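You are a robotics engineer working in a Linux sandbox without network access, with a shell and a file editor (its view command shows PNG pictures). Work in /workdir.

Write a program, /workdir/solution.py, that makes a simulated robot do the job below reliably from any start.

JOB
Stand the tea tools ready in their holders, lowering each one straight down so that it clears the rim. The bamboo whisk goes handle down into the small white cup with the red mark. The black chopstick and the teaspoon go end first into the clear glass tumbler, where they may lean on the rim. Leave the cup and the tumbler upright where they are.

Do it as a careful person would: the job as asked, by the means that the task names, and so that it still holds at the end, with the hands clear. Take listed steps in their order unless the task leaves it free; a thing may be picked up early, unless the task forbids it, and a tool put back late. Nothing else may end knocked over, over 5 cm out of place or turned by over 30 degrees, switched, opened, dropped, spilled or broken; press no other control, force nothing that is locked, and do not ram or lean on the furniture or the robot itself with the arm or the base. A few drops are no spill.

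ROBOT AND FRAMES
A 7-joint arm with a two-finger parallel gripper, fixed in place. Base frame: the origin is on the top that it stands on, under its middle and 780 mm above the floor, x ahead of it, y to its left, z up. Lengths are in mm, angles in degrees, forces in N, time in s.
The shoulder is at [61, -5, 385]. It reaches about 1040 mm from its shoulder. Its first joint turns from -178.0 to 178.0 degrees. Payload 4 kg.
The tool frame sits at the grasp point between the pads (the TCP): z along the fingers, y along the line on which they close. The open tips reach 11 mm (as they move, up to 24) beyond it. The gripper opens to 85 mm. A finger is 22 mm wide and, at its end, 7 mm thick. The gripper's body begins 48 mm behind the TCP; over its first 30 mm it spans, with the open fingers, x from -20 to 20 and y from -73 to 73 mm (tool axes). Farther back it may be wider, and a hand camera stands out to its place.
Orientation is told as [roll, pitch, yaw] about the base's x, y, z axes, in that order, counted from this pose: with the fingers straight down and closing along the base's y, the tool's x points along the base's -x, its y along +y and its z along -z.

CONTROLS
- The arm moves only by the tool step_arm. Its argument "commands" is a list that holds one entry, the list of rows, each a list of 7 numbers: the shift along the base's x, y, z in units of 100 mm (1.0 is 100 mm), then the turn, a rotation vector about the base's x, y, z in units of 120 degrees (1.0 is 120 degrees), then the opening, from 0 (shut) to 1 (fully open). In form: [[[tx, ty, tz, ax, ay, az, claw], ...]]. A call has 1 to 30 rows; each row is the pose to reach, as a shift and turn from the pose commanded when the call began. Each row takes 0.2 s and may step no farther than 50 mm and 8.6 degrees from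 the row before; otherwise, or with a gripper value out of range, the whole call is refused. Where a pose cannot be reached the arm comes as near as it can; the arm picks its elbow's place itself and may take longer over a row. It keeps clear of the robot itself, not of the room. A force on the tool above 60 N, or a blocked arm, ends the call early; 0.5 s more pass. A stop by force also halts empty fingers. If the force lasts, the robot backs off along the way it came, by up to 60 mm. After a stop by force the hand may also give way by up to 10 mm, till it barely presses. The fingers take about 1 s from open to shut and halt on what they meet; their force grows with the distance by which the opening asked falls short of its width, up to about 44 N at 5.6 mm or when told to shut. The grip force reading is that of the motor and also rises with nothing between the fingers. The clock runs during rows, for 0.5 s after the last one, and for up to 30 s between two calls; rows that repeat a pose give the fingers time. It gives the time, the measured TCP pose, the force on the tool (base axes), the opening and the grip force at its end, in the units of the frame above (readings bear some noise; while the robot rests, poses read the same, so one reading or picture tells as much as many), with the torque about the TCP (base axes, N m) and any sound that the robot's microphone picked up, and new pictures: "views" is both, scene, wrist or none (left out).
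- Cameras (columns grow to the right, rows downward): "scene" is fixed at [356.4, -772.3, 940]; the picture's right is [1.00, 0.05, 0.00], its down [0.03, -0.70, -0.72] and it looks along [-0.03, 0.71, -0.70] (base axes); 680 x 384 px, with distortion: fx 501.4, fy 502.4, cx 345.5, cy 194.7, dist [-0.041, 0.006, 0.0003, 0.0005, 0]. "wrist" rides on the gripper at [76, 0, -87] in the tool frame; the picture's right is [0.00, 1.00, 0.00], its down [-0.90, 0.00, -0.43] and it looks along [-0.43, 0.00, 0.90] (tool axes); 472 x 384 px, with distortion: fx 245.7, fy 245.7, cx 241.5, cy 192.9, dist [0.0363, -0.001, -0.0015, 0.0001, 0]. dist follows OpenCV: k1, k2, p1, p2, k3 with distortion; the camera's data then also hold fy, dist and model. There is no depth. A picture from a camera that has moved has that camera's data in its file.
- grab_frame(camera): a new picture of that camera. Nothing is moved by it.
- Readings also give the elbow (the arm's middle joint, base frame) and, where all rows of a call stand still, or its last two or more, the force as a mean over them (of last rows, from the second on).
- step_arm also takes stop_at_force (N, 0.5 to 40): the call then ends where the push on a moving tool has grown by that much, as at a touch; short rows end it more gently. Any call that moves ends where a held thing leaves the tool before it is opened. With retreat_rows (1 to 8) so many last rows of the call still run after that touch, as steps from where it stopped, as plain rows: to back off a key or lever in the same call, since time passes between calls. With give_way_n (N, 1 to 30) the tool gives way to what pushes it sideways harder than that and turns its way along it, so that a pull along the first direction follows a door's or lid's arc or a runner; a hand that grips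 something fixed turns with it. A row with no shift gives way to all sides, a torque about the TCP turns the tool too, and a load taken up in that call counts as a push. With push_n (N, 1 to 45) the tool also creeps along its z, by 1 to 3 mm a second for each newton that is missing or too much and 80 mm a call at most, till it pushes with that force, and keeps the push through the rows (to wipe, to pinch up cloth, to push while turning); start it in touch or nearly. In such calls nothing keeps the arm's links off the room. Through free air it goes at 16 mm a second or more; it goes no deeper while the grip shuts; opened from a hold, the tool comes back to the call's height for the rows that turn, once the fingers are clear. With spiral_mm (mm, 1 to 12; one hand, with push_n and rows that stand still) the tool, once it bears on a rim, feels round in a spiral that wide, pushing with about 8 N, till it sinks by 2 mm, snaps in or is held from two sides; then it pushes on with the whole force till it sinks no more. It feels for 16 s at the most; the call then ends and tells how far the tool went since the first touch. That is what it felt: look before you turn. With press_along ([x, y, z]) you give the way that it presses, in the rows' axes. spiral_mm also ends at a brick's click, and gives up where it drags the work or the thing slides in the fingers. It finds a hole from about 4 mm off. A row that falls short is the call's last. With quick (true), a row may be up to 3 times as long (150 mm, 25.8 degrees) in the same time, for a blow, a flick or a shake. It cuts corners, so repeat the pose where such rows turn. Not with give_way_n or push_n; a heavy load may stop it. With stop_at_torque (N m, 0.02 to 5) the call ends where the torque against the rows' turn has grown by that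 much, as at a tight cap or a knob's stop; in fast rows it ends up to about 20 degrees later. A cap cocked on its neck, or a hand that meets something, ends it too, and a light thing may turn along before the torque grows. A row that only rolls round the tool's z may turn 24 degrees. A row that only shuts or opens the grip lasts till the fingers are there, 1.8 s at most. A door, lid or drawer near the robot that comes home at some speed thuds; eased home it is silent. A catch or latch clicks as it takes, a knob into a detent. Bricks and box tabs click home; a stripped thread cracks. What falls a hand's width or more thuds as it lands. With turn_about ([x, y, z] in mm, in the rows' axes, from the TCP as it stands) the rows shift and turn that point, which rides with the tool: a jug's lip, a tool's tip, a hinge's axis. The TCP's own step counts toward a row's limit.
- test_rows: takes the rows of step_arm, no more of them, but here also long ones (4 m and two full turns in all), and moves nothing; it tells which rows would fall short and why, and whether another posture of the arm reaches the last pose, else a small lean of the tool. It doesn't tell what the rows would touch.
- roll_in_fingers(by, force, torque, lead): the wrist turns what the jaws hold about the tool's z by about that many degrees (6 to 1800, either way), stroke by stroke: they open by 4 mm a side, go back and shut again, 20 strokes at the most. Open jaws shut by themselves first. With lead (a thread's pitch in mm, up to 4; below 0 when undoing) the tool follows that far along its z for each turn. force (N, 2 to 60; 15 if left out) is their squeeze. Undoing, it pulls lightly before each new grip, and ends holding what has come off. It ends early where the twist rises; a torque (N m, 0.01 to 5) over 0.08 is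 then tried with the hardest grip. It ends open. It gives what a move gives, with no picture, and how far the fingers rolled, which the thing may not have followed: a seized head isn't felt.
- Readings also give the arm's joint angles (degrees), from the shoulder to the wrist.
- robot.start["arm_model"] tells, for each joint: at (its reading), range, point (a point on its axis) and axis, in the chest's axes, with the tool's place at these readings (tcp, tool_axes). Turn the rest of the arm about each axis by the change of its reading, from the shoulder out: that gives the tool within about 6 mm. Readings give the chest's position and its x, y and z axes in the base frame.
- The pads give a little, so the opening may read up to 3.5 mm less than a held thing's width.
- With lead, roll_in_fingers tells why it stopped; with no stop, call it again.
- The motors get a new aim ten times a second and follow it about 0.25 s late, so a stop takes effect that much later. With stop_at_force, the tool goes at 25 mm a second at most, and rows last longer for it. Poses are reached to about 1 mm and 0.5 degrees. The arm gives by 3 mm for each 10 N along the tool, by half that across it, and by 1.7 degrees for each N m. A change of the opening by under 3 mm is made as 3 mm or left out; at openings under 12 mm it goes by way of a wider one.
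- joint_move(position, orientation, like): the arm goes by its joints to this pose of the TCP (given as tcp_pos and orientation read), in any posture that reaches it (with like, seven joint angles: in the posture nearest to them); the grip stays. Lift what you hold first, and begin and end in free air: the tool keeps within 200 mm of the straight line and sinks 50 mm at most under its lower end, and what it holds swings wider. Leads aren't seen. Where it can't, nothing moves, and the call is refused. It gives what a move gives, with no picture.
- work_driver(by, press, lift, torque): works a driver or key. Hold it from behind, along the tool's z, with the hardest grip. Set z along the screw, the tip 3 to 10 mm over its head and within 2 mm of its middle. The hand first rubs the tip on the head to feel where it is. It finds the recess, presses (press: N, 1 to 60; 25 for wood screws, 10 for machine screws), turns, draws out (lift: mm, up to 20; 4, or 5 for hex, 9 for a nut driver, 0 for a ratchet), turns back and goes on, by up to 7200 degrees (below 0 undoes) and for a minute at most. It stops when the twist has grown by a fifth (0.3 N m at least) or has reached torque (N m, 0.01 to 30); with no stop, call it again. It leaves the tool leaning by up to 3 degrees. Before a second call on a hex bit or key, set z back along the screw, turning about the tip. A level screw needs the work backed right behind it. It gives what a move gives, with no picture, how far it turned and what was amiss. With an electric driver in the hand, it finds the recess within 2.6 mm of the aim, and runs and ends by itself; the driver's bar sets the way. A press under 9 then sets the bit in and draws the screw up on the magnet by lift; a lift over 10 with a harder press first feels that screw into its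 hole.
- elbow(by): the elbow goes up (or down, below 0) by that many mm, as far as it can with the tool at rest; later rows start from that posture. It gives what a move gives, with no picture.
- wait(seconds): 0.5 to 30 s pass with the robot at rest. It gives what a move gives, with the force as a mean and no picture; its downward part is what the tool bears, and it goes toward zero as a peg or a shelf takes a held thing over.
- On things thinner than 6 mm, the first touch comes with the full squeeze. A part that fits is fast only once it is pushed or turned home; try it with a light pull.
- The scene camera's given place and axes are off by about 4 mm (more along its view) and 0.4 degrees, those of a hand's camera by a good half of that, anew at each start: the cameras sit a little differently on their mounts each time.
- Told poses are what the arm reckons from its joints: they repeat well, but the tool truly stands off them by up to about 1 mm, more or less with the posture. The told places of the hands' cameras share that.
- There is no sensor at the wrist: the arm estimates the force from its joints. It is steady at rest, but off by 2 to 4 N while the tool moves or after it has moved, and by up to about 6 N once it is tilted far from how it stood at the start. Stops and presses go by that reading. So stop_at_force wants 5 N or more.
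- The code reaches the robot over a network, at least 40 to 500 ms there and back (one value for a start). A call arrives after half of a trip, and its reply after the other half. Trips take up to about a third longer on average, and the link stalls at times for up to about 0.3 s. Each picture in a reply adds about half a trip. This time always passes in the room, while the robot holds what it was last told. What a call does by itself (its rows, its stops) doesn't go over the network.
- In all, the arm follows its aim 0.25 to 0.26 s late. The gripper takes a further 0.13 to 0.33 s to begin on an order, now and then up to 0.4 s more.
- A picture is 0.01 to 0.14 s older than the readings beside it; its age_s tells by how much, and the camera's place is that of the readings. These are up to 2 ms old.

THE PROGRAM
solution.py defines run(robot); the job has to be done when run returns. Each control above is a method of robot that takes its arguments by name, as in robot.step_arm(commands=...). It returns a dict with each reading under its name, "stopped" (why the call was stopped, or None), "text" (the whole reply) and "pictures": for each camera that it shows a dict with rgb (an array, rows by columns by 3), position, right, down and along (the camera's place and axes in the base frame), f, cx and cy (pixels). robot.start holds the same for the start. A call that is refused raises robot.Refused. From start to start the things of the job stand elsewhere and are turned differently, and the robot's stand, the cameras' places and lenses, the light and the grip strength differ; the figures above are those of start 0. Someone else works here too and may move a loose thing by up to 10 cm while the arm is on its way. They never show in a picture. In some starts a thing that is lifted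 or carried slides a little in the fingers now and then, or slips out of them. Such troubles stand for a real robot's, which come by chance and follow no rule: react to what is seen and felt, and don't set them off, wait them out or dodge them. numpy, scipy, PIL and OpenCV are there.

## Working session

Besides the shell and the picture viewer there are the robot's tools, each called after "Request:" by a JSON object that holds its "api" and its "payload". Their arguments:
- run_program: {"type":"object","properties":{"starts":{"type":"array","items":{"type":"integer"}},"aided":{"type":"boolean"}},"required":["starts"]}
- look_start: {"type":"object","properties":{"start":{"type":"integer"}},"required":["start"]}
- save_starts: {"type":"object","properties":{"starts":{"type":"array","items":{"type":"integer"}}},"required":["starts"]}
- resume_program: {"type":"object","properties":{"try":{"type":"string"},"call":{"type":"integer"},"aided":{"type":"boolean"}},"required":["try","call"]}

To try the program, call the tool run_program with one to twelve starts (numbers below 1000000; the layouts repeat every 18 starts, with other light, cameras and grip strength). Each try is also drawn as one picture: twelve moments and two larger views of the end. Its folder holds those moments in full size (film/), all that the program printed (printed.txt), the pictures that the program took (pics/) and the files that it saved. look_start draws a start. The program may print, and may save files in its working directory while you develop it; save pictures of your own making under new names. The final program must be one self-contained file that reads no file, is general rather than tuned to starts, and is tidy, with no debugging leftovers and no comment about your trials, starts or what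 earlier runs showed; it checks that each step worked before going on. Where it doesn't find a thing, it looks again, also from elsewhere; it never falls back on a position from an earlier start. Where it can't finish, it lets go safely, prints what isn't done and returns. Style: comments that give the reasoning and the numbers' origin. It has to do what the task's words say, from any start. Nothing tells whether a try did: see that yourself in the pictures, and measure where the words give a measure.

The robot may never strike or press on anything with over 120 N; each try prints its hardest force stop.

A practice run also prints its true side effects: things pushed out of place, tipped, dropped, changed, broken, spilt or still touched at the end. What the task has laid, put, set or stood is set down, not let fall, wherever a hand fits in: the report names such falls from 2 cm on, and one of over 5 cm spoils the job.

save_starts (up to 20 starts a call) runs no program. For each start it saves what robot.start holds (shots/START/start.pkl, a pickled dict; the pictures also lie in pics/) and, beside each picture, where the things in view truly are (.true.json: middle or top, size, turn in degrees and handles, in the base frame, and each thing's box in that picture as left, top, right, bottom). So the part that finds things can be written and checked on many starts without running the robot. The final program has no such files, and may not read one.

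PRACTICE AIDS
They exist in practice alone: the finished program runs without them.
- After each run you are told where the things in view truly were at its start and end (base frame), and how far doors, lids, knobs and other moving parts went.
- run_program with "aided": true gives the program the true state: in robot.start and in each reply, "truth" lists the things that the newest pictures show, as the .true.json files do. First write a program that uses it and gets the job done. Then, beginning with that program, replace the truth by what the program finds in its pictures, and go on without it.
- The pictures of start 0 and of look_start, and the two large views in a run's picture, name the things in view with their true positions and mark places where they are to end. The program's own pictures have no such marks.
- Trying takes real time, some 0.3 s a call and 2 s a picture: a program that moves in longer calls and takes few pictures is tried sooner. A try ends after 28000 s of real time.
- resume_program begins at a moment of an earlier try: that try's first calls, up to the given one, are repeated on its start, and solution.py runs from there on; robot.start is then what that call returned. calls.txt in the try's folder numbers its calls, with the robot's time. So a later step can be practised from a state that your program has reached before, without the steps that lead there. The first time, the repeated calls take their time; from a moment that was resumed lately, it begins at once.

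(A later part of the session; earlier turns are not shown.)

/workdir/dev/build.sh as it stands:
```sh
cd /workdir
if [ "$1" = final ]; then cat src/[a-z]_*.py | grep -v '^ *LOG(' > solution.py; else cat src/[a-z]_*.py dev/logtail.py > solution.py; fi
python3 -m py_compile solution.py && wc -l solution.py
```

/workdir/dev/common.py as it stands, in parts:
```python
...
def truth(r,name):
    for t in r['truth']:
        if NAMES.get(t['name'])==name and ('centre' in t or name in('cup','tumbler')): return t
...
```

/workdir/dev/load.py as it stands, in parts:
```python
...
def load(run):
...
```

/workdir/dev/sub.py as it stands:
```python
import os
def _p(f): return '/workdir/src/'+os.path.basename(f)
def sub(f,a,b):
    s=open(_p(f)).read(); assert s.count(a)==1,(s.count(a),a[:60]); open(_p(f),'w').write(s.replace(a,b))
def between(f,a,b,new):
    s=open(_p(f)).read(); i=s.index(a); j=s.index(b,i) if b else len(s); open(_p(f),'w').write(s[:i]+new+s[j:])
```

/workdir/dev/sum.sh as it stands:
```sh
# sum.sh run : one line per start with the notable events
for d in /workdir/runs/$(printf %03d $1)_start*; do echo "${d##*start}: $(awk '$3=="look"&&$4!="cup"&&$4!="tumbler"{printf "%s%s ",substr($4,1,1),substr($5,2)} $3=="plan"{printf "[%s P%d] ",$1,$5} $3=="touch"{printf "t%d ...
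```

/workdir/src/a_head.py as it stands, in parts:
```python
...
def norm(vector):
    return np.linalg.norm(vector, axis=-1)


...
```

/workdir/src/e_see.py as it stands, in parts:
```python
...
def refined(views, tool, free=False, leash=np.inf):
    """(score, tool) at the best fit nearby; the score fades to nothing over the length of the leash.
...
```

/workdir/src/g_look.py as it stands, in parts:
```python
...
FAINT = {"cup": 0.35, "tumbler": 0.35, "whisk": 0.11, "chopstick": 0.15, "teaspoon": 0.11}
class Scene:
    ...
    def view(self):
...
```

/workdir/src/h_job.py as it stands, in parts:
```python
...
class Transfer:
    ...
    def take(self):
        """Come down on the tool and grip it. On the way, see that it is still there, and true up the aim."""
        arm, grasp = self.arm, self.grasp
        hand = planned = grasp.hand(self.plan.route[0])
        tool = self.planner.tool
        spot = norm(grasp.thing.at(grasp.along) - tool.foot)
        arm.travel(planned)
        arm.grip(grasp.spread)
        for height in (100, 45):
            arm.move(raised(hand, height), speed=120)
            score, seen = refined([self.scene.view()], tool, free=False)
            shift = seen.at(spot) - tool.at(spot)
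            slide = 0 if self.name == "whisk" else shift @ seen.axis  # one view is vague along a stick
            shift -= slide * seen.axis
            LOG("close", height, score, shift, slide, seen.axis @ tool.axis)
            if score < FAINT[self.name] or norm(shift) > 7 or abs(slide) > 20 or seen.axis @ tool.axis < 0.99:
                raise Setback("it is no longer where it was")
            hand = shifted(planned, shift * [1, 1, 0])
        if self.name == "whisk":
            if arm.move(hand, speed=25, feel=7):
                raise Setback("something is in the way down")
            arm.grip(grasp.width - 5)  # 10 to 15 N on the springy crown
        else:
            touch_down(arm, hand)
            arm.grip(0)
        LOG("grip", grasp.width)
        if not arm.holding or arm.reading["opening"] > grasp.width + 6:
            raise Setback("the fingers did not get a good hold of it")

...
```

```bash
cd /workdir/dev && python3 - <<'E'
from sub import *
sub('h_job.py','refined([self.scene.view()], tool, free=False)','refined([self.scene.view()], tool, leash=150)')
sub('h_job.py','score < FAINT[self.name] or norm(shift) > 7 or','score < 0.7 * FAINT[self.name] or norm(shift) > 5.5 or')
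from looks import *
for run in('16_103','16_58'):
    L=load(run); print([(truth(L[e['i']],'whisk')['centre'],truth(L[e['i']],'whisk')['tilt']) for e in L[0]['events'] if e['args'][0]=='held'])
E
cd ..; sh dev/build.sh
```

```text
[([742.0, 420.0, 123.0], 3), ([748.0, 419.0, 122.0], 2)]
[([672.0, -314.0, 124.0], 5), ([671.0, -315.0, 124.0], 1)]
1526 solution.py
```

Request:
{"api": "run_program", "payload": {"starts": [104,105,106,107,108,109,110,111]}}

```text
start 104: the program ran to its end; ended at 739 s after 486 calls; force stops 0; side effects: none; picture: runs/017_start104/film.png
truly, at the start (base frame, mm): bamboo whisk middle [499.0, 81.0, 54.0], turned -126.0 degrees; sake cup top [672.0, 269.0, 5.0], turned 163.0 degrees; teaspoon middle [474.0, -23.0, 7.0], turned -66.0 degrees; tumbler top [390.0, -153.0, 12.0], turned -132.0 degrees; chopstick middle [339.0, -28.0, 4.0], turned -135.0 degrees; plastic cup middle [574.0, 175.0, 146.0], turned -135.0 degrees; plastic cup middle [574.0, 175.0, 141.0], turned -135.0 degrees; plastic cup middle [574.0, 175.0, 136.0], turned -135.0 degrees; plastic cup middle [574.0, 175.0, 131.0], turned -135.0 degrees; plastic cup middle [574.0, 175.0, 126.0], turned -135.0 degrees; plastic cup middle [574.0, 175.0, 121.0], turned -135.0 degrees; plastic cup middle [574.0, 175.0, 116.0], turned -135.0 degrees; plastic cup middle [574.0, 175.0, 111.0], turned -135.0 degrees; plastic cup middle [574.0, 175.0, 106.0], turned -135.0 degrees; plastic cup middle [574.0, 175.0, 101.0], turned -135.0 degrees; plastic cup middle [574.0, 175.0, 96.0], turned -135.0 degrees
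truly, at the end (base frame, mm): bamboo whisk middle [667.0, 265.0, 59.0], turned -7.0 degrees; sake cup top [672.0, 269.0, 5.0], turned 163.0 degrees; teaspoon middle [410.0, -126.0, 80.0], turned -125.0 degrees; tumbler top [390.0, -153.0, 12.0], turned -132.0 degrees; chopstick middle [352.0, -137.0, 102.0], turned -27.0 degrees; tumbler middle [390.0, -153.0, 46.0], turned -132.0 degrees; plastic glove middle [196.0, -241.0, 2.0], its own corners [[163.0, -123.0, 0.0], [53.0, -215.0, 0.0], [122.0, -340.0, 16.0], [316.0, -269.0, 10.0]], 100% lying open; plastic glove middle [195.0, -252.0, 0.0], its own corners [[141.0, -126.0, 0.0], [49.0, -239.0, 0.0], [126.0, -366.0, 1.0], [329.0, -324.0, 0.0]], 100% lying open; plastic glove middle [383.0, -472.0, 0.0], its own corners [[289.0, -340.0, 0.0], [223.0, -484.0, 1.0], [421.0, -616.0, 0.0], [548.0, -442.0, 0.0]], 100% lying open; plastic glove middle [390.0, -473.0, 1.0], its own corners [[354.0, -334.0, 0.0], [237.0, -448.0, 1.0], [411.0, -614.0, 6.0], [544.0, -462.0, 6.0]], 100% lying open; steel mixing bowl middle [578.0, -266.0, 49.0], turned -135.0 degrees; kitchen scale middle [-11.0, -456.0, 9.0], turned -132.0 degrees
truly, parts that move: kettle lid turns from 0 (shut) to 82 (open) degrees: -0 at the start, -0 to -0 on the way, -0 at the end; kettle switch turns from 0 (shut) to 14 (open) degrees: 0 at the start, 0 to 0 on the way, 0 at the end
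The whisk needs another attempt: it is no longer where it was.
The whisk needs another attempt: it is no longer where it was.
The whisk needs another attempt: it is no longer where it was.
The whisk stands in the cup.
The chopstick stands in the tumbler.
The teaspoon stands in the tumbler.

start 105: the program ran to its end; ended at 636 s after 435 calls; force stops 0; side effects: none; picture: runs/017_start105/film.png
truly, at the start (base frame, mm): bamboo whisk middle [441.0, -27.0, 54.0], turned 1.0 degrees; sake cup top [692.0, 252.0, 5.0], turned -119.0 degrees; teaspoon middle [509.0, -57.0, 7.0], turned -135.0 degrees; chopstick middle [339.0, -28.0, 4.0], turned -135.0 degrees; plastic cup middle [574.0, 175.0, 146.0], turned -135.0 degrees; plastic cup middle [574.0, 175.0, 141.0], turned -135.0 degrees; plastic cup middle [574.0, 175.0, 136.0], turned -135.0 degrees; plastic cup middle [574.0, 175.0, 131.0], turned -135.0 degrees; plastic cup middle [574.0, 175.0, 126.0], turned -135.0 degrees; plastic cup middle [574.0, 175.0, 121.0], turned -135.0 degrees; plastic cup middle [574.0, 175.0, 116.0], turned -135.0 degrees; plastic cup middle [574.0, 175.0, 111.0], turned -135.0 degrees; plastic cup middle [574.0, 175.0, 106.0], turned -135.0 degrees; plastic cup middle [574.0, 175.0, 101.0], turned -135.0 degrees; plastic cup middle [574.0, 175.0, 96.0], turned -135.0 degrees; plastic cup middle [574.0, 175.0, 92.0], turned -135.0 degrees
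truly, at the end (base frame, mm): bamboo whisk middle [692.0, 254.0, 59.0], turned 1.0 degrees; sake cup top [692.0, 252.0, 5.0], turned -119.0 degrees; teaspoon middle [369.0, -94.0, 67.0], turned -123.0 degrees; tumbler top [362.0, -105.0, 12.0], turned -107.0 degrees; chopstick middle [330.0, -79.0, 104.0], turned -32.0 degrees; tumbler middle [362.0, -105.0, 46.0], turned -107.0 degrees; plastic glove middle [196.0, -241.0, 2.0], its own corners [[163.0, -123.0, 0.0], [53.0, -215.0, 0.0], [121.0, -340.0, 16.0], [316.0, -269.0, 10.0]], 100% lying open; plastic glove middle [195.0, -252.0, 0.0], its own corners [[141.0, -126.0, 0.0], [49.0, -239.0, 0.0], [126.0, -366.0, 1.0], [329.0, -324.0, 0.0]], 100% lying open; steel mixing bowl middle [578.0, -266.0, 49.0], turned -135.0 degrees; plastic glove middle [383.0, -472.0, 0.0], its own corners [[289.0, -340.0, 0.0], [223.0, -484.0, 1.0], [420.0, -616.0, 0.0], [547.0, -442.0, 0.0]], 100% lying open; plastic glove middle [390.0, -473.0, 1.0], its own corners [[354.0, -334.0, 0.0], [237.0, -449.0, 1.0], [411.0, -615.0, 6.0], [544.0, -462.0, 6.0]], 100% lying open
truly, parts that move: kettle switch turns from 0 (shut) to 14 (open) degrees: 0 at the start, 0 to 0 on the way, 0 at the end; kettle lid turns from 0 (shut) to 82 (open) degrees: -0 at the start, -0 to -0 on the way, -0 at the end; kitchen scale tare button slides from 0 (shut) to 2 (open) mm: -0 at the start, -0 to -0 on the way, -0 at the end
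The chopstick needs another attempt: the tumbler's floor is not there.
The chopstick needs another attempt: the move ended early (stopped in row 5: the held thing left the tool; the commanded pose is now the measured one).
The whisk stands in the cup.
The chopstick stands in the tumbler.
The teaspoon stands in the tumbler.

start 106: the program ran to its end; ended at 551 s after 334 calls; force stops 0; side effects: none; picture: runs/017_start106/film.png
truly, at the start (base frame, mm): bamboo whisk middle [503.0, 99.0, 54.0], turned 3.0 degrees; sake cup top [640.0, 301.0, 5.0], turned -44.0 degrees; teaspoon middle [451.0, -42.0, 7.0], turned -24.0 degrees; chopstick middle [339.0, -28.0, 4.0], turned -135.0 degrees; small dish middle [633.0, -33.0, 12.0], turned -65.0 degrees; steel mixing bowl middle [578.0, -266.0, 49.0], turned -135.0 degrees; small dish middle [698.0, -96.0, 12.0], turned -135.0 degrees; plastic cup middle [574.0, 175.0, 146.0], turned -135.0 degrees; plastic cup middle [574.0, 175.0, 141.0], turned -135.0 degrees; tumbler middle [350.0, -151.0, 46.0], turned 60.0 degrees; plastic cup middle [574.0, 175.0, 136.0], turned -135.0 degrees; plastic cup middle [574.0, 175.0, 131.0], turned -135.0 degrees; plastic cup middle [574.0, 175.0, 126.0], turned -135.0 degrees; plastic cup middle [574.0, 175.0, 121.0], turned -135.0 degrees; plastic cup middle [574.0, 175.0, 116.0], turned -135.0 degrees; plastic cup middle [574.0, 175.0, 111.0], turned -135.0 degrees
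truly, at the end (base frame, mm): bamboo whisk middle [640.0, 299.0, 59.0], turned -50.0 degrees; sake cup top [640.0, 301.0, 5.0], turned -44.0 degrees; teaspoon middle [360.0, -141.0, 68.0], turned -122.0 degrees; tumbler top [350.0, -151.0, 12.0], turned 60.0 degrees; chopstick middle [315.0, -129.0, 102.0], turned -31.0 degrees; tumbler middle [350.0, -151.0, 46.0], turned 60.0 degrees; plastic glove middle [196.0, -241.0, 2.0], its own corners [[163.0, -123.0, 0.0], [53.0, -215.0, 0.0], [122.0, -340.0, 16.0], [316.0, -269.0, 10.0]], 100% lying open; plastic glove middle [195.0, -252.0, 0.0], its own corners [[141.0, -126.0, 0.0], [49.0, -239.0, 0.0], [126.0, -366.0, 1.0], [329.0, -324.0, 0.0]], 100% lying open; steel mixing bowl middle [578.0, -266.0, 49.0], turned -135.0 degrees; plastic glove middle [383.0, -472.0, 0.0], its own corners [[289.0, -340.0, 0.0], [223.0, -484.0, 1.0], [421.0, -616.0, 0.0], [548.0, -442.0, 0.0]], 100% lying open; plastic glove middle [390.0, -473.0, 1.0], its own corners [[354.0, -334.0, 0.0], [237.0, -448.0, 1.0], [411.0, -614.0, 6.0], [544.0, -462.0, 6.0]], 100% lying open
truly, parts that move: kettle lid turns from 0 (shut) to 82 (open) degrees: -0 at the start, -0 to -0 on the way, -0 at the end; kettle switch turns from 0 (shut) to 14 (open) degrees: 0 at the start, 0 to 0 on the way, 0 at the end
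The whisk needs another attempt: it is no longer where it was.
The whisk stands in the cup.
The chopstick stands in the tumbler.
The teaspoon stands in the tumbler.

start 107: the program ran to its end; ended at 425 s after 350 calls; force stops 0; side effects: none; picture: runs/017_start107/film.png
truly, at the start (base frame, mm): bamboo whisk middle [510.0, 39.0, 54.0], turned 21.0 degrees; sake cup top [667.0, 348.0, 5.0], turned -36.0 degrees; teaspoon middle [544.0, -21.0, 7.0], turned -135.0 degrees; chopstick middle [375.0, 7.0, 4.0], turned -135.0 degrees; plastic cup middle [609.0, 210.0, 146.0], turned -135.0 degrees; plastic cup middle [609.0, 210.0, 141.0], turned -135.0 degrees; plastic cup middle [609.0, 210.0, 136.0], turned -135.0 degrees; plastic cup middle [609.0, 210.0, 131.0], turned -135.0 degrees; plastic cup middle [609.0, 210.0, 126.0], turned -135.0 degrees; plastic cup middle [609.0, 210.0, 121.0], turned -135.0 degrees; plastic cup middle [609.0, 210.0, 116.0], turned -135.0 degrees; plastic cup middle [609.0, 210.0, 111.0], turned -135.0 degrees; plastic cup middle [609.0, 210.0, 106.0], turned -135.0 degrees; plastic cup middle [609.0, 210.0, 101.0], turned -135.0 degrees; plastic cup middle [609.0, 210.0, 96.0], turned -135.0 degrees; plastic cup middle [609.0, 210.0, 92.0], turned -135.0 degrees
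truly, at the end (base frame, mm): bamboo whisk middle [671.0, 339.0, 59.0], turned 45.0 degrees; sake cup top [667.0, 348.0, 5.0], turned -36.0 degrees; teaspoon middle [383.0, -109.0, 67.0], turned -118.0 degrees; tumbler top [375.0, -119.0, 12.0], turned 154.0 degrees; chopstick middle [340.0, -98.0, 103.0], turned -28.0 degrees; tumbler middle [375.0, -119.0, 46.0], turned 154.0 degrees; steel mixing bowl middle [613.0, -231.0, 49.0], turned -135.0 degrees; plastic glove middle [231.0, -205.0, 2.0], its own corners [[198.0, -88.0, 0.0], [88.0, -180.0, 0.0], [157.0, -305.0, 16.0], [351.0, -233.0, 10.0]], 100% lying open; plastic glove middle [230.0, -217.0, 0.0], its own corners [[176.0, -90.0, 0.0], [84.0, -204.0, 0.0], [162.0, -331.0, 1.0], [365.0, -288.0, 0.0]], 100% lying open; plastic glove middle [419.0, -437.0, 0.0], its own corners [[324.0, -304.0, 0.0], [258.0, -449.0, 1.0], [456.0, -580.0, 0.0], [583.0, -407.0, 0.0]], 100% lying open; plastic glove middle [425.0, -438.0, 1.0], its own corners [[390.0, -299.0, 0.0], [272.0, -413.0, 1.0], [446.0, -579.0, 6.0], [580.0, -427.0, 6.0]], 100% lying open; small dish middle [669.0, 3.0, 12.0], turned -65.0 degrees; small dish middle [734.0, -61.0, 12.0], turned -135.0 degrees
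truly, parts that move: kettle lid turns from 0 (shut) to 82 (open) degrees: -0 at the start, -0 to -0 on the way, -0 at the end; kettle switch turns from 0 (shut) to 14 (open) degrees: 0 at the start, 0 to 0 on the way, 0 at the end
The teaspoon needs another attempt: the move ended early (stopped in row 3: the held thing left the tool; the commanded pose is now the measured one).
The whisk stands in the cup.
The chopstick stands in the tumbler.
The teaspoon stands in the tumbler.

start 108: the program ran to its end; ended at 350 s after 289 calls; force stops 0; side effects: none; picture: runs/017_start108/film.png
truly, at the start (base frame, mm): bamboo whisk middle [510.0, 42.0, 54.0], turned 111.0 degrees; sake cup top [485.0, 163.0, 5.0], turned 129.0 degrees; teaspoon middle [544.0, -21.0, 7.0], turned -135.0 degrees; chopstick middle [375.0, 7.0, 4.0], turned -135.0 degrees; steel mixing bowl middle [613.0, -231.0, 49.0], turned -135.0 degrees; plastic glove middle [419.0, -437.0, 0.0], its own corners [[324.0, -304.0, 0.0], [258.0, -449.0, 1.0], [456.0, -580.0, 0.0], [583.0, -407.0, 0.0]], 100% lying open; plastic glove middle [425.0, -438.0, 1.0], its own corners [[390.0, -299.0, 0.0], [272.0, -413.0, 1.0], [446.0, -579.0, 6.0], [579.0, -427.0, 6.0]], 100% lying open; tumbler middle [370.0, -93.0, 46.0], turned -149.0 degrees; plastic glove middle [231.0, -205.0, 2.0], its own corners [[198.0, -88.0, 0.0], [88.0, -180.0, 0.0], [157.0, -305.0, 16.0], [351.0, -234.0, 10.0]], 100% lying open; plastic glove middle [230.0, -217.0, 0.0], its own corners [[176.0, -90.0, 0.0], [84.0, -204.0, 0.0], [162.0, -331.0, 1.0], [365.0, -288.0, 0.0]], 100% lying open; kettle lid middle [209.0, -641.0, 215.0], turned to -0.0 degrees (shut 0.0, open 82.0); small dish middle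 [734.0, -61.0, 12.0], turned -135.0 degrees; small dish middle [669.0, 2.0, 12.0], turned -65.0 degrees
truly, at the end (base frame, mm): bamboo whisk middle [487.0, 165.0, 59.0], turned 81.0 degrees; sake cup top [485.0, 163.0, 5.0], turned 129.0 degrees; teaspoon middle [379.0, -83.0, 67.0], turned -123.0 degrees; tumbler top [370.0, -93.0, 12.0], turned -149.0 degrees; chopstick middle [338.0, -68.0, 104.0], turned -31.0 degrees; tumbler middle [370.0, -93.0, 46.0], turned -149.0 degrees; steel mixing bowl middle [613.0, -231.0, 49.0], turned -135.0 degrees; plastic glove middle [231.0, -205.0, 2.0], its own corners [[198.0, -88.0, 0.0], [88.0, -180.0, 0.0], [157.0, -305.0, 16.0], [351.0, -234.0, 10.0]], 100% lying open; small cup middle [485.0, 163.0, 23.0], turned 129.0 degrees; plastic glove middle [230.0, -217.0, 0.0], its own corners [[176.0, -90.0, 0.0], [84.0, -204.0, 0.0], [162.0, -331.0, 1.0], [365.0, -288.0, 0.0]], 100% lying open; small dish middle [669.0, 2.0, 12.0], turned -65.0 degrees; plastic cup middle [609.0, 210.0, 146.0], turned -135.0 degrees; plastic cup middle [609.0, 210.0, 141.0], turned -135.0 degrees; plastic cup middle [609.0, 210.0, 136.0], turned -135.0 degrees; plastic cup middle [609.0, 210.0, 131.0], turned -135.0 degrees; plastic cup middle [609.0, 210.0, 126.0], turned -135.0 degrees
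truly, parts that move: kettle lid turns from 0 (shut) to 82 (open) degrees: -0 at the start, -0 to -0 on the way, -0 at the end; kettle switch turns from 0 (shut) to 14 (open) degrees: 0 at the start, 0 to 0 on the way, 0 at the end
The whisk stands in the cup.
The chopstick stands in the tumbler.
The teaspoon stands in the tumbler.

start 109: the program ran to its end; ended at 440 s after 361 calls; force stops 0; side effects: none; picture: runs/017_start109/film.png
truly, at the start (base frame, mm): bamboo whisk middle [508.0, 6.0, 54.0], turned 150.0 degrees; sake cup top [450.0, 135.0, 5.0], turned 134.0 degrees; teaspoon middle [460.0, -57.0, 7.0], turned -37.0 degrees; chopstick middle [339.0, -28.0, 4.0], turned -135.0 degrees; plastic cup middle [574.0, 175.0, 146.0], turned -135.0 degrees; plastic cup middle [574.0, 175.0, 141.0], turned -135.0 degrees; plastic cup middle [574.0, 175.0, 136.0], turned -135.0 degrees; plastic cup middle [574.0, 175.0, 131.0], turned -135.0 degrees; plastic cup middle [574.0, 175.0, 126.0], turned -135.0 degrees; plastic cup middle [574.0, 175.0, 121.0], turned -135.0 degrees; plastic cup middle [574.0, 175.0, 116.0], turned -135.0 degrees; plastic cup middle [574.0, 175.0, 111.0], turned -135.0 degrees; small cup middle [450.0, 135.0, 23.0], turned 134.0 degrees; plastic cup middle [574.0, 175.0, 106.0], turned -135.0 degrees; plastic cup middle [574.0, 175.0, 101.0], turned -135.0 degrees; plastic cup middle [574.0, 175.0, 96.0], turned -135.0 degrees
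truly, at the end (base frame, mm): bamboo whisk middle [449.0, 136.0, 59.0], turned -150.0 degrees; sake cup top [450.0, 135.0, 5.0], turned 134.0 degrees; teaspoon middle [376.0, -179.0, 67.0], turned -109.0 degrees; chopstick middle [335.0, -169.0, 104.0], turned -28.0 degrees; tumbler middle [370.0, -190.0, 46.0], turned -141.0 degrees; plastic glove middle [196.0, -241.0, 2.0], its own corners [[163.0, -123.0, 0.0], [53.0, -215.0, 0.0], [121.0, -340.0, 16.0], [316.0, -269.0, 10.0]], 100% lying open; plastic glove middle [195.0, -252.0, 0.0], its own corners [[141.0, -126.0, 0.0], [49.0, -239.0, 0.0], [126.0, -366.0, 1.0], [329.0, -324.0, 0.0]], 100% lying open; steel mixing bowl middle [578.0, -266.0, 49.0], turned -135.0 degrees; plastic glove middle [383.0, -472.0, 0.0], its own corners [[289.0, -340.0, 0.0], [223.0, -484.0, 1.0], [420.0, -616.0, 0.0], [547.0, -442.0, 0.0]], 100% lying open; plastic glove middle [390.0, -473.0, 1.0], its own corners [[354.0, -334.0, 0.0], [237.0, -449.0, 1.0], [411.0, -615.0, 6.0], [544.0, -462.0, 6.0]], 100% lying open; small cup middle [450.0, 135.0, 23.0], turned 134.0 degrees
truly, parts that move: kettle switch turns from 0 (shut) to 14 (open) degrees: 0 at the start, 0 to 0 on the way, 0 at the end; kettle lid turns from 0 (shut) to 82 (open) degrees: -0 at the start, -0 to -0 on the way, -0 at the end
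The chopstick needs another attempt: the way is out of reach.
The whisk stands in the cup.
The chopstick stands in the tumbler.
The teaspoon stands in the tumbler.

start 110: the program ran to its end; ended at 526 s after 385 calls; force stops 0; side effects: none; picture: runs/017_start110/film.png
truly, at the start (base frame, mm): bamboo whisk middle [512.0, 68.0, 54.0], turned 44.0 degrees; sake cup top [833.0, 115.0, 5.0], turned -12.0 degrees; teaspoon middle [458.0, -29.0, 7.0], turned 170.0 degrees; chopstick middle [339.0, -28.0, 4.0], turned -135.0 degrees; plastic cup middle [574.0, 175.0, 146.0], turned -135.0 degrees; plastic cup middle [574.0, 175.0, 141.0], turned -135.0 degrees; plastic cup middle [574.0, 175.0, 136.0], turned -135.0 degrees; plastic cup middle [574.0, 175.0, 131.0], turned -135.0 degrees; plastic cup middle [574.0, 175.0, 126.0], turned -135.0 degrees; plastic cup middle [574.0, 175.0, 121.0], turned -135.0 degrees; plastic cup middle [574.0, 175.0, 116.0], turned -135.0 degrees; plastic cup middle [574.0, 175.0, 111.0], turned -135.0 degrees; plastic cup middle [574.0, 175.0, 106.0], turned -135.0 degrees; plastic cup middle [574.0, 175.0, 101.0], turned -135.0 degrees; plastic cup middle [574.0, 175.0, 96.0], turned -135.0 degrees; plastic cup middle [574.0, 175.0, 92.0], turned -135.0 degrees
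truly, at the end (base frame, mm): bamboo whisk middle [836.0, 116.0, 59.0], turned 75.0 degrees; sake cup top [833.0, 115.0, 5.0], turned -12.0 degrees; teaspoon middle [379.0, -115.0, 67.0], turned -125.0 degrees; tumbler top [371.0, -125.0, 12.0], turned 153.0 degrees; chopstick middle [338.0, -103.0, 103.0], turned -30.0 degrees; tumbler middle [371.0, -125.0, 46.0], turned 153.0 degrees; plastic glove middle [196.0, -241.0, 2.0], its own corners [[163.0, -123.0, 0.0], [53.0, -215.0, 0.0], [122.0, -340.0, 16.0], [316.0, -269.0, 10.0]], 100% lying open; plastic glove middle [195.0, -252.0, 0.0], its own corners [[141.0, -126.0, 0.0], [49.0, -239.0, 0.0], [126.0, -366.0, 1.0], [329.0, -324.0, 0.0]], 100% lying open; plastic glove middle [383.0, -472.0, 0.0], its own corners [[289.0, -340.0, 0.0], [223.0, -484.0, 1.0], [421.0, -616.0, 0.0], [548.0, -442.0, 0.0]], 100% lying open; steel mixing bowl middle [578.0, -266.0, 49.0], turned -135.0 degrees; plastic glove middle [390.0, -473.0, 1.0], its own corners [[354.0, -334.0, 0.0], [237.0, -448.0, 1.0], [411.0, -614.0, 6.0], [544.0, -462.0, 6.0]], 100% lying open; kitchen scale middle [-11.0, -456.0, 9.0], turned -132.0 degrees
truly, parts that move: kettle switch turns from 0 (shut) to 14 (open) degrees: 0 at the start, 0 to 0 on the way, 0 at the end; kettle lid turns from 0 (shut) to 82 (open) degrees: -0 at the start, -0 to -0 on the way, -0 at the end
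The whisk needs another attempt: it is no longer where it was.
The whisk needs another attempt: it is no longer where it was.
The whisk stands in the cup.
The chopstick stands in the tumbler.
The teaspoon stands in the tumbler.

start 111: the program ran to its end; ended at 521 s after 410 calls; force stops 0; side effects: none; picture: runs/017_start111/film.png
truly, at the start (base frame, mm): bamboo whisk middle [497.0, 46.0, 54.0], turned 41.0 degrees; sake cup top [737.0, 274.0, 5.0], turned 154.0 degrees; teaspoon middle [474.0, -53.0, 7.0], turned 122.0 degrees; tumbler top [401.0, -134.0, 12.0], turned -163.0 degrees; chopstick middle [368.0, 21.0, 4.0], turned -130.0 degrees; tumbler middle [401.0, -134.0, 46.0], turned -163.0 degrees; steel mixing bowl middle [613.0, -231.0, 49.0], turned -135.0 degrees; small dish middle [669.0, 3.0, 12.0], turned -65.0 degrees; small dish middle [734.0, -61.0, 12.0], turned -135.0 degrees; plastic cup middle [609.0, 210.0, 146.0], turned -135.0 degrees; plastic cup middle [609.0, 210.0, 141.0], turned -135.0 degrees; plastic cup middle [609.0, 210.0, 136.0], turned -135.0 degrees; plastic cup middle [609.0, 210.0, 131.0], turned -135.0 degrees; plastic cup middle [609.0, 210.0, 126.0], turned -135.0 degrees; plastic cup middle [609.0, 210.0, 121.0], turned -135.0 degrees; plastic cup middle [609.0, 210.0, 116.0], turned -135.0 degrees
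truly, at the end (base frame, mm): bamboo whisk middle [736.0, 274.0, 59.0], turned 163.0 degrees; sake cup top [737.0, 274.0, 5.0], turned 154.0 degrees; teaspoon middle [407.0, -113.0, 76.0], turned 58.0 degrees; tumbler top [401.0, -134.0, 12.0], turned -163.0 degrees; chopstick middle [363.0, -118.0, 105.0], turned -33.0 degrees; plastic glove middle [231.0, -205.0, 2.0], its own corners [[198.0, -88.0, 0.0], [88.0, -180.0, 0.0], [157.0, -305.0, 16.0], [351.0, -233.0, 10.0]], 100% lying open; plastic glove middle [230.0, -217.0, 0.0], its own corners [[176.0, -90.0, 0.0], [84.0, -204.0, 0.0], [162.0, -331.0, 1.0], [365.0, -288.0, 0.0]], 100% lying open; tumbler middle [401.0, -134.0, 46.0], turned -163.0 degrees; plastic glove middle [419.0, -437.0, 0.0], its own corners [[324.0, -304.0, 0.0], [258.0, -449.0, 1.0], [456.0, -580.0, 0.0], [583.0, -407.0, 0.0]], 100% lying open; plastic glove middle [425.0, -438.0, 1.0], its own corners [[390.0, -299.0, 0.0], [272.0, -413.0, 1.0], [446.0, -579.0, 6.0], [580.0, -427.0, 6.0]], 100% lying open; steel mixing bowl middle [613.0, -231.0, 49.0], turned -135.0 degrees; kitchen scale middle [25.0, -421.0, 9.0], turned -132.0 degrees; kettle lid middle [209.0, -641.0, 215.0], turned to -0.0 degrees (shut 0.0, open 82.0)
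truly, parts that move: kettle lid turns from 0 (shut) to 82 (open) degrees: -0 at the start, -0 to -0 on the way, -0 at the end; kettle switch turns from 0 (shut) to 14 (open) degrees: 0 at the start, 0 to 0 on the way, 0 at the end
The chopstick needs another attempt: the way is out of reach.
The teaspoon needs another attempt: the tumbler's floor is not there.
The whisk stands in the cup.
The chopstick stands in the tumbler.
The teaspoon stands in the tumbler.
```

```bash
cd /workdir && sh dev/sum.sh 17 && wc -l src/*.py && ls runs | tail -20
```

```text
104: S w.43 [46 P4] !52:is_no_longer_where_it w.39 [69 P20] !74:is_no_longer_where_it w.25 [92 P23] !97:is_no_longer_where_it w.23 [116 P28] t-1 w.31 [151 P32] t0 w.27 [181 P30] Ht5 t-1 w.44 c.50 [224 P4] t0 t1 c.56 t.40 [271 P7] t0 t-2 t.10 w.41 c.58 t.10 
105: S w.20 [48 P2] Ht2 t0 w.39 c.40 [93 P3] t0 !109:tumbler's_floor_is_not_there t0 c.48 c.48 [144 P6] t0 !157:move_ended_early_(stopped_in c.49 [176 P6] t0 t4 c.56 t.34 [227 P7] t0 t1 t.11 t.08 w.46 c.46 t.08 
106: S w.41 [48 P6] !54:is_no_longer_where_it w.97 [71 P23] Ht2 t1 w.49 c.51 [113 P5] t0 t1 c.60 t.34 [163 P13] t0 t-1 t.11 w.48 c.58 t.10 
107: S w.36 [45 P6] Ht11 Ht4 Ht3 t-2 w.45 c.48 [92 P4] t0 t1 c.60 t.38 [144 P12] t0 !155:move_ended_early_(stopped_in t.35 [174 P12] t0 t0 t.08 w.44 c.53 t.05 
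108: S w.36 [48 P0] Ht3 t0 w.47 c.52 [90 P3] t0 t2 c.54 t.40 [136 P12] t0 t-1 t.10 w.46 c.54 t.10 
109: S w.30 [52 P0] Ht2 t0 w.35 c.47 [94 P4] t0 !106:way_is_out_of_reach t0 c.47 [132 P16] t0 t2 c.58 t.33 [176 P14] t0 t0 t.05 w.39 c.52 t.12 t.12 
110: S w.30 [48 P4] !54:is_no_longer_where_it w.49 w.62 [79 P10] Ht2 t1 w.26 c.40 [124 P6] t0 t2 c.54 t.36 [171 P11] t0 t1 t.08 w.30 [225 P4] !232:is_no_longer_where_it w.35 c.54 t.10 
111: S w.42 [46 P5] Ht6 Ht2 t0 w.44 c.55 [90 P4] t0 !102:way_is_out_of_reach t0 c.58 [128 P13] t0 t0 c.58 t.48 [174 P17] t0 !191:tumbler's_floor_is_not_there t1 t.41 [216 P21] t0 t-5 t.05 w.34 c.56 t.08 
  117 src/a_head.py
  100 src/b_things.py
  188 src/c_arm.py
  367 src/d_plan.py
  380 src/e_see.py
  172 src/g_look.py
  158 src/h_job.py
 1482 total
013_start61
013_start63
014_start58
015_start33
015_start37
015_start46
015_start72
016_start100
016_start101
016_start102
016_start103
016_start58
017_start104
017_start105
017_start106
017_start107
017_start108
017_start109
017_start110
017_start111
```

```bash
cd /workdir && cat src/a_head.py src/b_things.py src/c_arm.py
```

```text
"""Stand the whisk in the small cup, then the chopstick and the teaspoon in the tumbler.

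The hand camera sweeps the counter, and shapes of known size are matched to its pictures.
Each tool is then handled in a loop of look, plan, move and look again, so a tool that was
shifted, upturned or lost from the fingers is simply found and taken anew.

Lengths are in mm and angles in degrees, in the base frame; the counter is the plane z = 0.
A hand pose is (x, y, z, heading, tilt, lean). The heading is the way that the camera's side of
the hand faces; it is not wrapped, as it also tells how the wrist is wound. The tilt swings the
fingers from straight down toward the heading, and the lean swings them to the left of it.
Most functions take whole arrays of poses or points, so that many options are weighed at once.
"""
import copy
import itertools
from collections import Counter
from contextlib import suppress
from dataclasses import dataclass, replace
from functools import cache, cached_property

import cv2
import numpy as np
from scipy import ndimage
from scipy.spatial.transform import Rotation

UP = np.array([0.0, 0.0, 1.0])


# ---------------------------------------------------------------- geometry

def level(heading):
    """The level unit vector at this heading."""
    angle = np.radians(heading)
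    return np.stack([np.cos(angle), np.sin(angle), 0 * angle], -1)


def bearing(vector):
    return np.degrees(np.arctan2(vector[..., 1], vector[..., 0]))


def wrap(angle):
    return (angle + 180) % 360 - 180


def norm(vector):
    return np.linalg.norm(vector, axis=-1)


def dot(a, b):
    return np.einsum("...i,...i", a, b)


def unit(vector):
    return vector / norm(vector)[..., None]


def frame(axis):
    """Three axes, as rows, of which the last is this one."""
    side = unit(np.cross(axis, [0.6, 0.5, 0.62]))  # any slant that nothing lies along will do
    return np.stack([side, np.cross(axis, side), axis], -2)


def axes(pose):
    """The hand's x, y and z axes, as columns."""
    angles = pose[..., [3, 5, 4]] * [1, 1, -1]
    turn = Rotation.from_euler("ZXY", angles.reshape(-1, 3), degrees=True)
    return turn.as_matrix().reshape(*angles.shape, 3) * [1, -1, -1]


def pose_of(point, turn, about):
    """The pose at this point with these axes; about is a heading near to it."""
    heading = about + wrap(bearing(turn[..., 1]) + 90 - about)
    tilt, lean = np.degrees([np.arctan2(turn[..., 2, 0], -turn[..., 2, 2]), np.arcsin(-turn[..., 2, 1])])
    return np.concatenate([point, np.stack([heading, tilt, lean], -1)], -1)


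def attitude(heading, tilt, lean):
    return axes(np.array([0, 0, 0, heading, tilt, lean]))


def turn_between(old, new):
    """The rotation vector that takes the old axes to the new ones."""
    return Rotation.from_matrix(new @ old.swapaxes(-1, -2)).as_rotvec(degrees=True)


def shifted(pose, shift):
    return pose + np.concatenate([shift, 0 * shift], -1)


def raised(pose, by):
    return shifted(pose, np.multiply.outer(by, UP))


def way(*poses):
    """The poses in a row; arrays of poses give as many ways."""
    return np.stack(np.broadcast_arrays(*poses), -2)


def subdivide(ways, shift, turn):
    """The ways, without their first pose, in steps of at most this shift and turn."""
    poses, steps = np.moveaxis(ways, -2, 0), []
    for a, b in zip(poses, poses[1:]):
        count = max(norm((b - a)[..., :3]).max() / shift, abs(b - a)[..., 3:].sum(-1).max() / turn, 1)
        steps.extend(np.linspace(a, b, int(np.ceil(count)) + 1)[1:])
    return way(*steps)


def rods(*rows):
    """Balls (x, y, z, radius) that fill rods (start, end, radius) and their mirror images in y."""
    balls = np.vstack([np.linspace((*a, r), (*b, r), int(norm(np.subtract(b, a)) / (r + 4)) + 2) for a, b, r in rows])
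    return np.unique(np.vstack([balls, balls * [1, -1, 1, 1]]), axis=0)


def carried(points, poses):
    """Where points that are set out in the hand's axes come to be at each of the poses."""
    return poses[..., None, :3] + points[:, :3] @ axes(poses).swapaxes(-1, -2)


# ---------------------------------------------------------------- the things

# Outlines as (distance from the foot, radius), measured on the things. The foot of a tool is
# the end that should go down: the whisk's handle, the chopstick's tip, the spoon's bowl.
OUTLINES = {
    "whisk": ((0, 10.5), (51, 11.5), (70, 20), (84, 26), (95, 29), (108, 26)),
    "chopstick": ((0, 1.8), (115, 2.8), (230, 3.5)),
    "teaspoon": ((0, 2), (6, 9), (15, 13.5), (25, 14.5), (36, 12), (47, 3), (70, 3), (132, 4.7), (140, 3)),
    "cup": ((0, 24), (45, 26)),
    "tumbler": ((0, 35), (92, 40)),
    "cup stack": ((0, 32), (105, 49), (198, 49)),
    "mixing bowl": ((0, 70), (50, 112), (98, 135)),
    "tea bowl": ((0, 40), (25, 60), (59, 62)),
    "dish": ((0, 25), (25, 42)),
}
BAND, CROWN = 52, 95  # from the whisk's foot to its black band, and to where it is widest
HOLDERS = {"whisk": "cup", "chopstick": "tumbler", "teaspoon": "tumbler"}  # the job, in its order
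FLOORS = {"cup": 5.0, "tumbler": 12.0}  # height of a holder's inner floor
WALL = 2.5  # thickness of a holder's wall
RESTING = {"chopstick": 3.0, "teaspoon": 6.0}  # height of the axis of a tool that lies
# (distance from the foot, height) that the pads must get under to hold a tool that lies; a spoon arches.
WAISTS = {"chopstick": OUTLINES["chopstick"], "teaspoon": ((55, 9.5), (128, 0))}
FAR = 75  # distances beyond this are of no interest


@cache
def distance_table(name):
    """Distances to a thing by (along its axis + FAR, out from its axis); holders are hollow."""
    outline = np.array(OUTLINES[name])
    along, out = np.mgrid[-FAR:outline[-1, 0] + FAR, :outline[:, 1].max() + FAR]
    depth = np.interp(along, *outline.T, left=-1, right=-1) - out
    return ndimage.distance_transform_edt((depth < 0) | ((depth > WALL) & (along > FLOORS.get(name, np.inf))))


@dataclass(frozen=True, eq=False)
class Thing:
    """A thing's place: its foot and the unit vector from there to its other end."""

    name: str
    foot: np.ndarray
    axis: np.ndarray
    flipped: bool = False  # the other end counts as the foot

    @property
    def length(self):
        return OUTLINES[self.name][-1][0]

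    @property
    def middle(self):
        return self.at(self.length / 2)

    @cached_property
    def balls(self):
        """Balls that fill a tool, from its foot along -z and with its width along y."""
        along = np.arange(2, self.length, 7)
        radii = self.radius(along)
        thick = np.minimum(radii, 5 if self.name == "teaspoon" else along + 4)  # a spoon is flat
        return rods(*[((0, 0, -s), (0, r - t, -s), t) for s, r, t in zip(along, radii, thick)])

    def at(self, along):
        return self.foot + np.multiply.outer(along, self.axis)

    def radius(self, along):
        return np.interp(self.length - along if self.flipped else along, *np.transpose(OUTLINES[self.name]))

    def beside(self, points):
        """How far the points are from an upright vessel, seen from above."""
        return norm((points - self.foot)[..., :2]) - self.radius(self.length)

    def stands_in(self, holder):
        """Whether a tool is as the job wants it: a stick on either end, the whisk upright on its handle."""
        if self.name == "whisk":  # its crown is at most 11 off the cup's axis; leaning on the rim, at least 26
            return self.axis[2] > 0 and norm((self.at(CROWN) - holder.foot)[:2]) < 19
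        return abs(self.axis[2]) > 0.6 and holder.beside(self.at(0 if self.axis[2] > 0 else self.length)) < 5

    def hull(self, margin):
        """Rings of points round the thing, this far out from it."""
        rings = [level(np.arange(0, 360, 15)) * (radius + margin) + along * UP for along, radius in OUTLINES[self.name]]
        return self.foot + np.vstack(rings) @ frame(self.axis)

    def other_way(self):
        return Thing(self.name, self.at(self.length), -self.axis, not self.flipped)

    def distance(self, points):
        if self.flipped:
            return self.other_way().distance(points)
        table, offset = distance_table(self.name), points - self.foot
        along = offset @ self.axis
        out = np.sqrt(abs(dot(offset, offset) - along ** 2))
        return table[np.clip(along + FAR + 0.5, 0, len(table) - 1).astype(int),
                     np.minimum(out + 0.5, table.shape[1] - 1).astype(int)]


def lying_whisk(middle, heading):
    """A whisk on its side, crown toward the heading: it rests on its handle's end and its crown."""
    slope = np.arctan((29 - 10.5) / CROWN)
    axis = np.cos(slope) * level(heading) + np.sin(slope) * UP
    return Thing("whisk", np.r_[(middle - 54 * axis)[:2], 10.5], axis)


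# ---------------------------------------------------------------- the arm

OPEN = 85.0
CLEAR_Z = 240.0  # over the tallest things: the cup stack, and the chopstick once it is in the tumbler
WRIST = 310.0  # from the TCP back to the wrist's middle, by the arm model


class Setback(Exception):
    """A step did not work out; the caller looks again and makes a new attempt."""


def finger_reach(width):
    """How far the tips stand beyond the TCP: they swing on links of 57, from 11 (open) to 24."""
    return min(24.0, np.sqrt(57.2 ** 2 - (width / 2 - 5) ** 2) - 32)


@cache
def hand_balls(width):
    """The hand at this opening, measured in side views of it."""
    pad, tip = width / 2, finger_reach(width)
    knuckle = (9, min(54 + 0.17 * width, 60), -64 - 0.3 * width)
    return rods(
        *[((x, pad + 3, tip - 3), (x, pad + 3, tip - 34), 4) for x in (-8, 8)],  # pads
        ((0, pad + 6, tip - 10), (0, pad + 6, tip - 42), 7),  # their backs
        *[((x, pad + 24, tip - 51), (x, *knuckle[1:]), 8) for x in (-9, 9)],  # outer links
        *[((x, pad + 6, tip - 46), (x, 13, -77), 8) for x in (-12, 12)],  # inner links
        ((0, 8, -68), (0, 22, -88), 20),  # palm
        *[((x, 0, -115), (x, y, -115), 12) for x, y in ((-20, 20), (0, 28), (20, 20))],  # the body's edge
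        ((0, 0, -142), (0, 0, -260), 41),  # body
        ((0, 0, -285), (0, 0, -WRIST - 25), 50),  # wrist
        ((-43, 0, -97), (-43, 0, -112), 17),  # plug
        ((82, 0, -102), (82, 0, -102), 20),  # hand camera
        ((45, 0, -122), (62, 0, -113), 8),  # its strut
        *[((x, 10, -156), (x, 32, -156), 17) for x in (48, 66)])  # the arm's own camera housing


def lowest(pose):
    """The height of the hand's lowest point, whatever its opening."""
    balls = np.vstack([hand_balls(0), hand_balls(OPEN)])
    return (carried(balls, pose)[..., 2] - balls[:, 3]).min(-1)


def overhead(pose):
    """The pose over this one at which the hand can travel over all things."""
    return raised(pose, np.maximum(CLEAR_Z - lowest(pose), 0))


class Kinematics:
    """Foretells the joint angles along ways: the arm moves its joints as little as it can."""

    def __init__(self, start):
        self.model = {key: np.array(value, float) for key, value in start["arm_model"].items()}
        self.chest = np.array(start["chest position"]), np.array(start["chest axes"]).T
        self.shoulder = self.forward(self.model["at"][None])[2][0, 1]

    def forward(self, joints):
        """For rows of joint angles: the TCP, the tool's axes, and each joint's point and axis."""
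        model, shift = self.model, self.chest[0]
        turn = np.tile(self.chest[1], (len(joints), 1, 1))
        points, spins = [], []
        for point, axis, angles in zip(model["point"], model["axis"], (joints - model["at"]).T):
            points.append(turn @ point + shift)
            spins.append(turn @ axis)
            turn = turn @ Rotation.from_rotvec(np.outer(angles, axis), degrees=True).as_matrix()
            shift = points[-1] - turn @ point
        return turn @ model["tcp"] + shift, turn @ model["tool_axes"].T, np.stack(points, 1), np.stack(spins, 1)

    def follow(self, joints, ways):
        """The joints at each way's end, and the least room to a joint's end along it."""
        joints, room = np.tile(joints, (len(ways), 1)), np.full(len(ways), np.inf)
        low, high = self.model["range"].T
        for poses in np.moveaxis(subdivide(ways, 60, 20), 1, 0):
            aim = axes(poses)
            for _ in range(2):
                tcp, tool, points, spins = self.forward(joints)
                effect = np.concatenate([np.cross(spins, tcp[:, None] - points) / 1000, spins], 2)
                error = np.c_[(poses[:, :3] - tcp) / 1000, np.radians(turn_between(tool, aim))]
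                step = effect @ np.linalg.solve(effect.swapaxes(1, 2) @ effect + 1e-6 * np.eye(6), error[..., None])
                joints += np.degrees(step[..., 0])
            # A straight elbow is where the reach ends, so it counts as an end 10 degrees early.
            room = np.c_[room, joints - low, high - joints, joints[:, 3] - 12].min(1)
            # No good either: a step that does not settle, or an elbow that comes down to the things.
            room[(abs(step).max((1, 2)) > 0.14) | (points[:, 3, 2] < CLEAR_Z + 125)] = -1
        return joints, room


class Arm:
    """Moves the hand through poses, and keeps track of the pose last commanded."""

    def __init__(self, robot):
        self.robot = robot
        self.kinematics = Kinematics(robot.start)
        self.reading = robot.start
        self.width = min(self.reading["opening"], OPEN)
        self.trail = []  # the poses passed since the fingers last moved
        # With the last joint at zero, the camera's side of the hand faces away from the shoulder.
        self.pose = pose_of(*self.measured, self.outward(self.measured[0]) + self.joints[6])

    @property
    def joints(self):
        return np.array(self.reading["joint angles"], float)

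    @property
    def measured(self):
        """The TCP and the tool's axes as last read."""
        turn = Rotation.from_euler("xyz", self.reading["orientation"], degrees=True)
        return np.array(self.reading["tcp_pos"]), turn.as_matrix() * [-1, 1, -1]

    @property
    def holding(self):
        """Whether something keeps the fingers from the opening that was asked."""
        return self.reading["opening"] > self.width + 1

    def outward(self, point):
        return bearing(point[..., :3] - self.kinematics.shoulder)

    def windings(self, poses):
        """(index, whole turns to add) for each way to wind the wrist to one of these poses.

        The last joint turns 175 either way, and the elbow adds a little to that.
        """
        turns = 360 * np.arange(-2, 3)
        index, which = np.nonzero(abs((poses[:, 3] - self.outward(poses))[:, None] + turns) < 195)
        return index, np.outer(turns[which], [0, 0, 0, 1, 0, 0])

    def rows(self, poses):
        shift, turn = poses[:, :3] - self.pose[:3], turn_between(axes(self.pose), axes(poses))
        return [np.c_[shift / 100, turn / 120, np.full(len(poses), self.width / OPEN)].tolist()]

    def move(self, *poses, speed=200.0, feel=None):
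        """Go through the poses at this speed (mm/s). With feel (N), tell whether a touch ended it."""
        steps = subdivide(way(self.pose, *poses), speed * 0.2, min(8.0, speed / 15))
        options = {"stop_at_force": feel} if feel else {}
        # 20 rows of 8 degrees stay under the half turn at which a rotation vector wraps.
        for part in np.split(steps, range(20, len(steps), 20)):
            rows = self.rows(part)
            if not feel and "would fall short" in self.robot.test_rows(commands=rows):
                raise Setback("the way is out of reach")
            self.reading = self.robot.step_arm(commands=rows, **options)
            tcp, tool = self.measured
            reason = self.reading["stopped"] or ("out of reach" if "out of reach" in self.reading["text"] else None)
            if reason or norm(tcp - part[-1, :3]) > 5 or norm(turn_between(tool, axes(part[-1]))) > 3:
                self.pose = pose_of(tcp, tool, part[len(part) // 2, 3])  # after a stop, rows count from here
                self.trail.extend(part[:abs(part - self.pose).sum(1).argmin()])
                if feel and (not reason or "force" in reason):  # a light thing may hold the tool up short of a stop
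                    return True
                raise Setback(f"the move ended early ({reason or 'it fell short'})")
            self.pose = part[-1]
            self.trail.extend(part)
        return False

    def grip(self, width):
        if width != self.width:
            self.width, self.trail = width, [self.pose]
            self.reading = self.robot.step_arm(commands=self.rows(way(*[self.pose] * 3)))

    def crossings(self, goals):
        """Ways up and over the things to above the goals, with their last joints and their room.

        Where the straight way strains a joint, the hand does its turning at half reach instead.
        """
        start, goals, shoulder = overhead(self.pose), overhead(goals), self.kinematics.shoulder
        options = []
        for pull in (0, 1):
            inner = [shifted(pose, pull * (shoulder + 480 * level(self.outward(pose)) - pose[..., :3]) * [1, 1, 0])
                     for pose in (start, goals)]
            ways = way(self.pose, start, *inner, goals)
            options.append((ways, *self.kinematics.follow(self.joints, ways)))
        better = (options[0][2] < 8) & (options[1][2] > options[0][2])
        for straight, pulled in zip(*options):
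            straight[better] = pulled[better]
        return options[0]

    def travel(self, goal):
        """Go to above the goal. If something stops the hand, it draws back to where it was free."""
        _, start, *onward = self.crossings(goal[None])[0][0]
        try:
            self.move(start, *onward)
        except Setback:
            self.move(start)
            raise

    def raise_elbow(self):
        """The elbow drifts sideways as the hand turns; on top it leaves the joints most room."""
        if abs(self.joints[2]) > 15:
            self.reading = self.robot.elbow(by=300)
```

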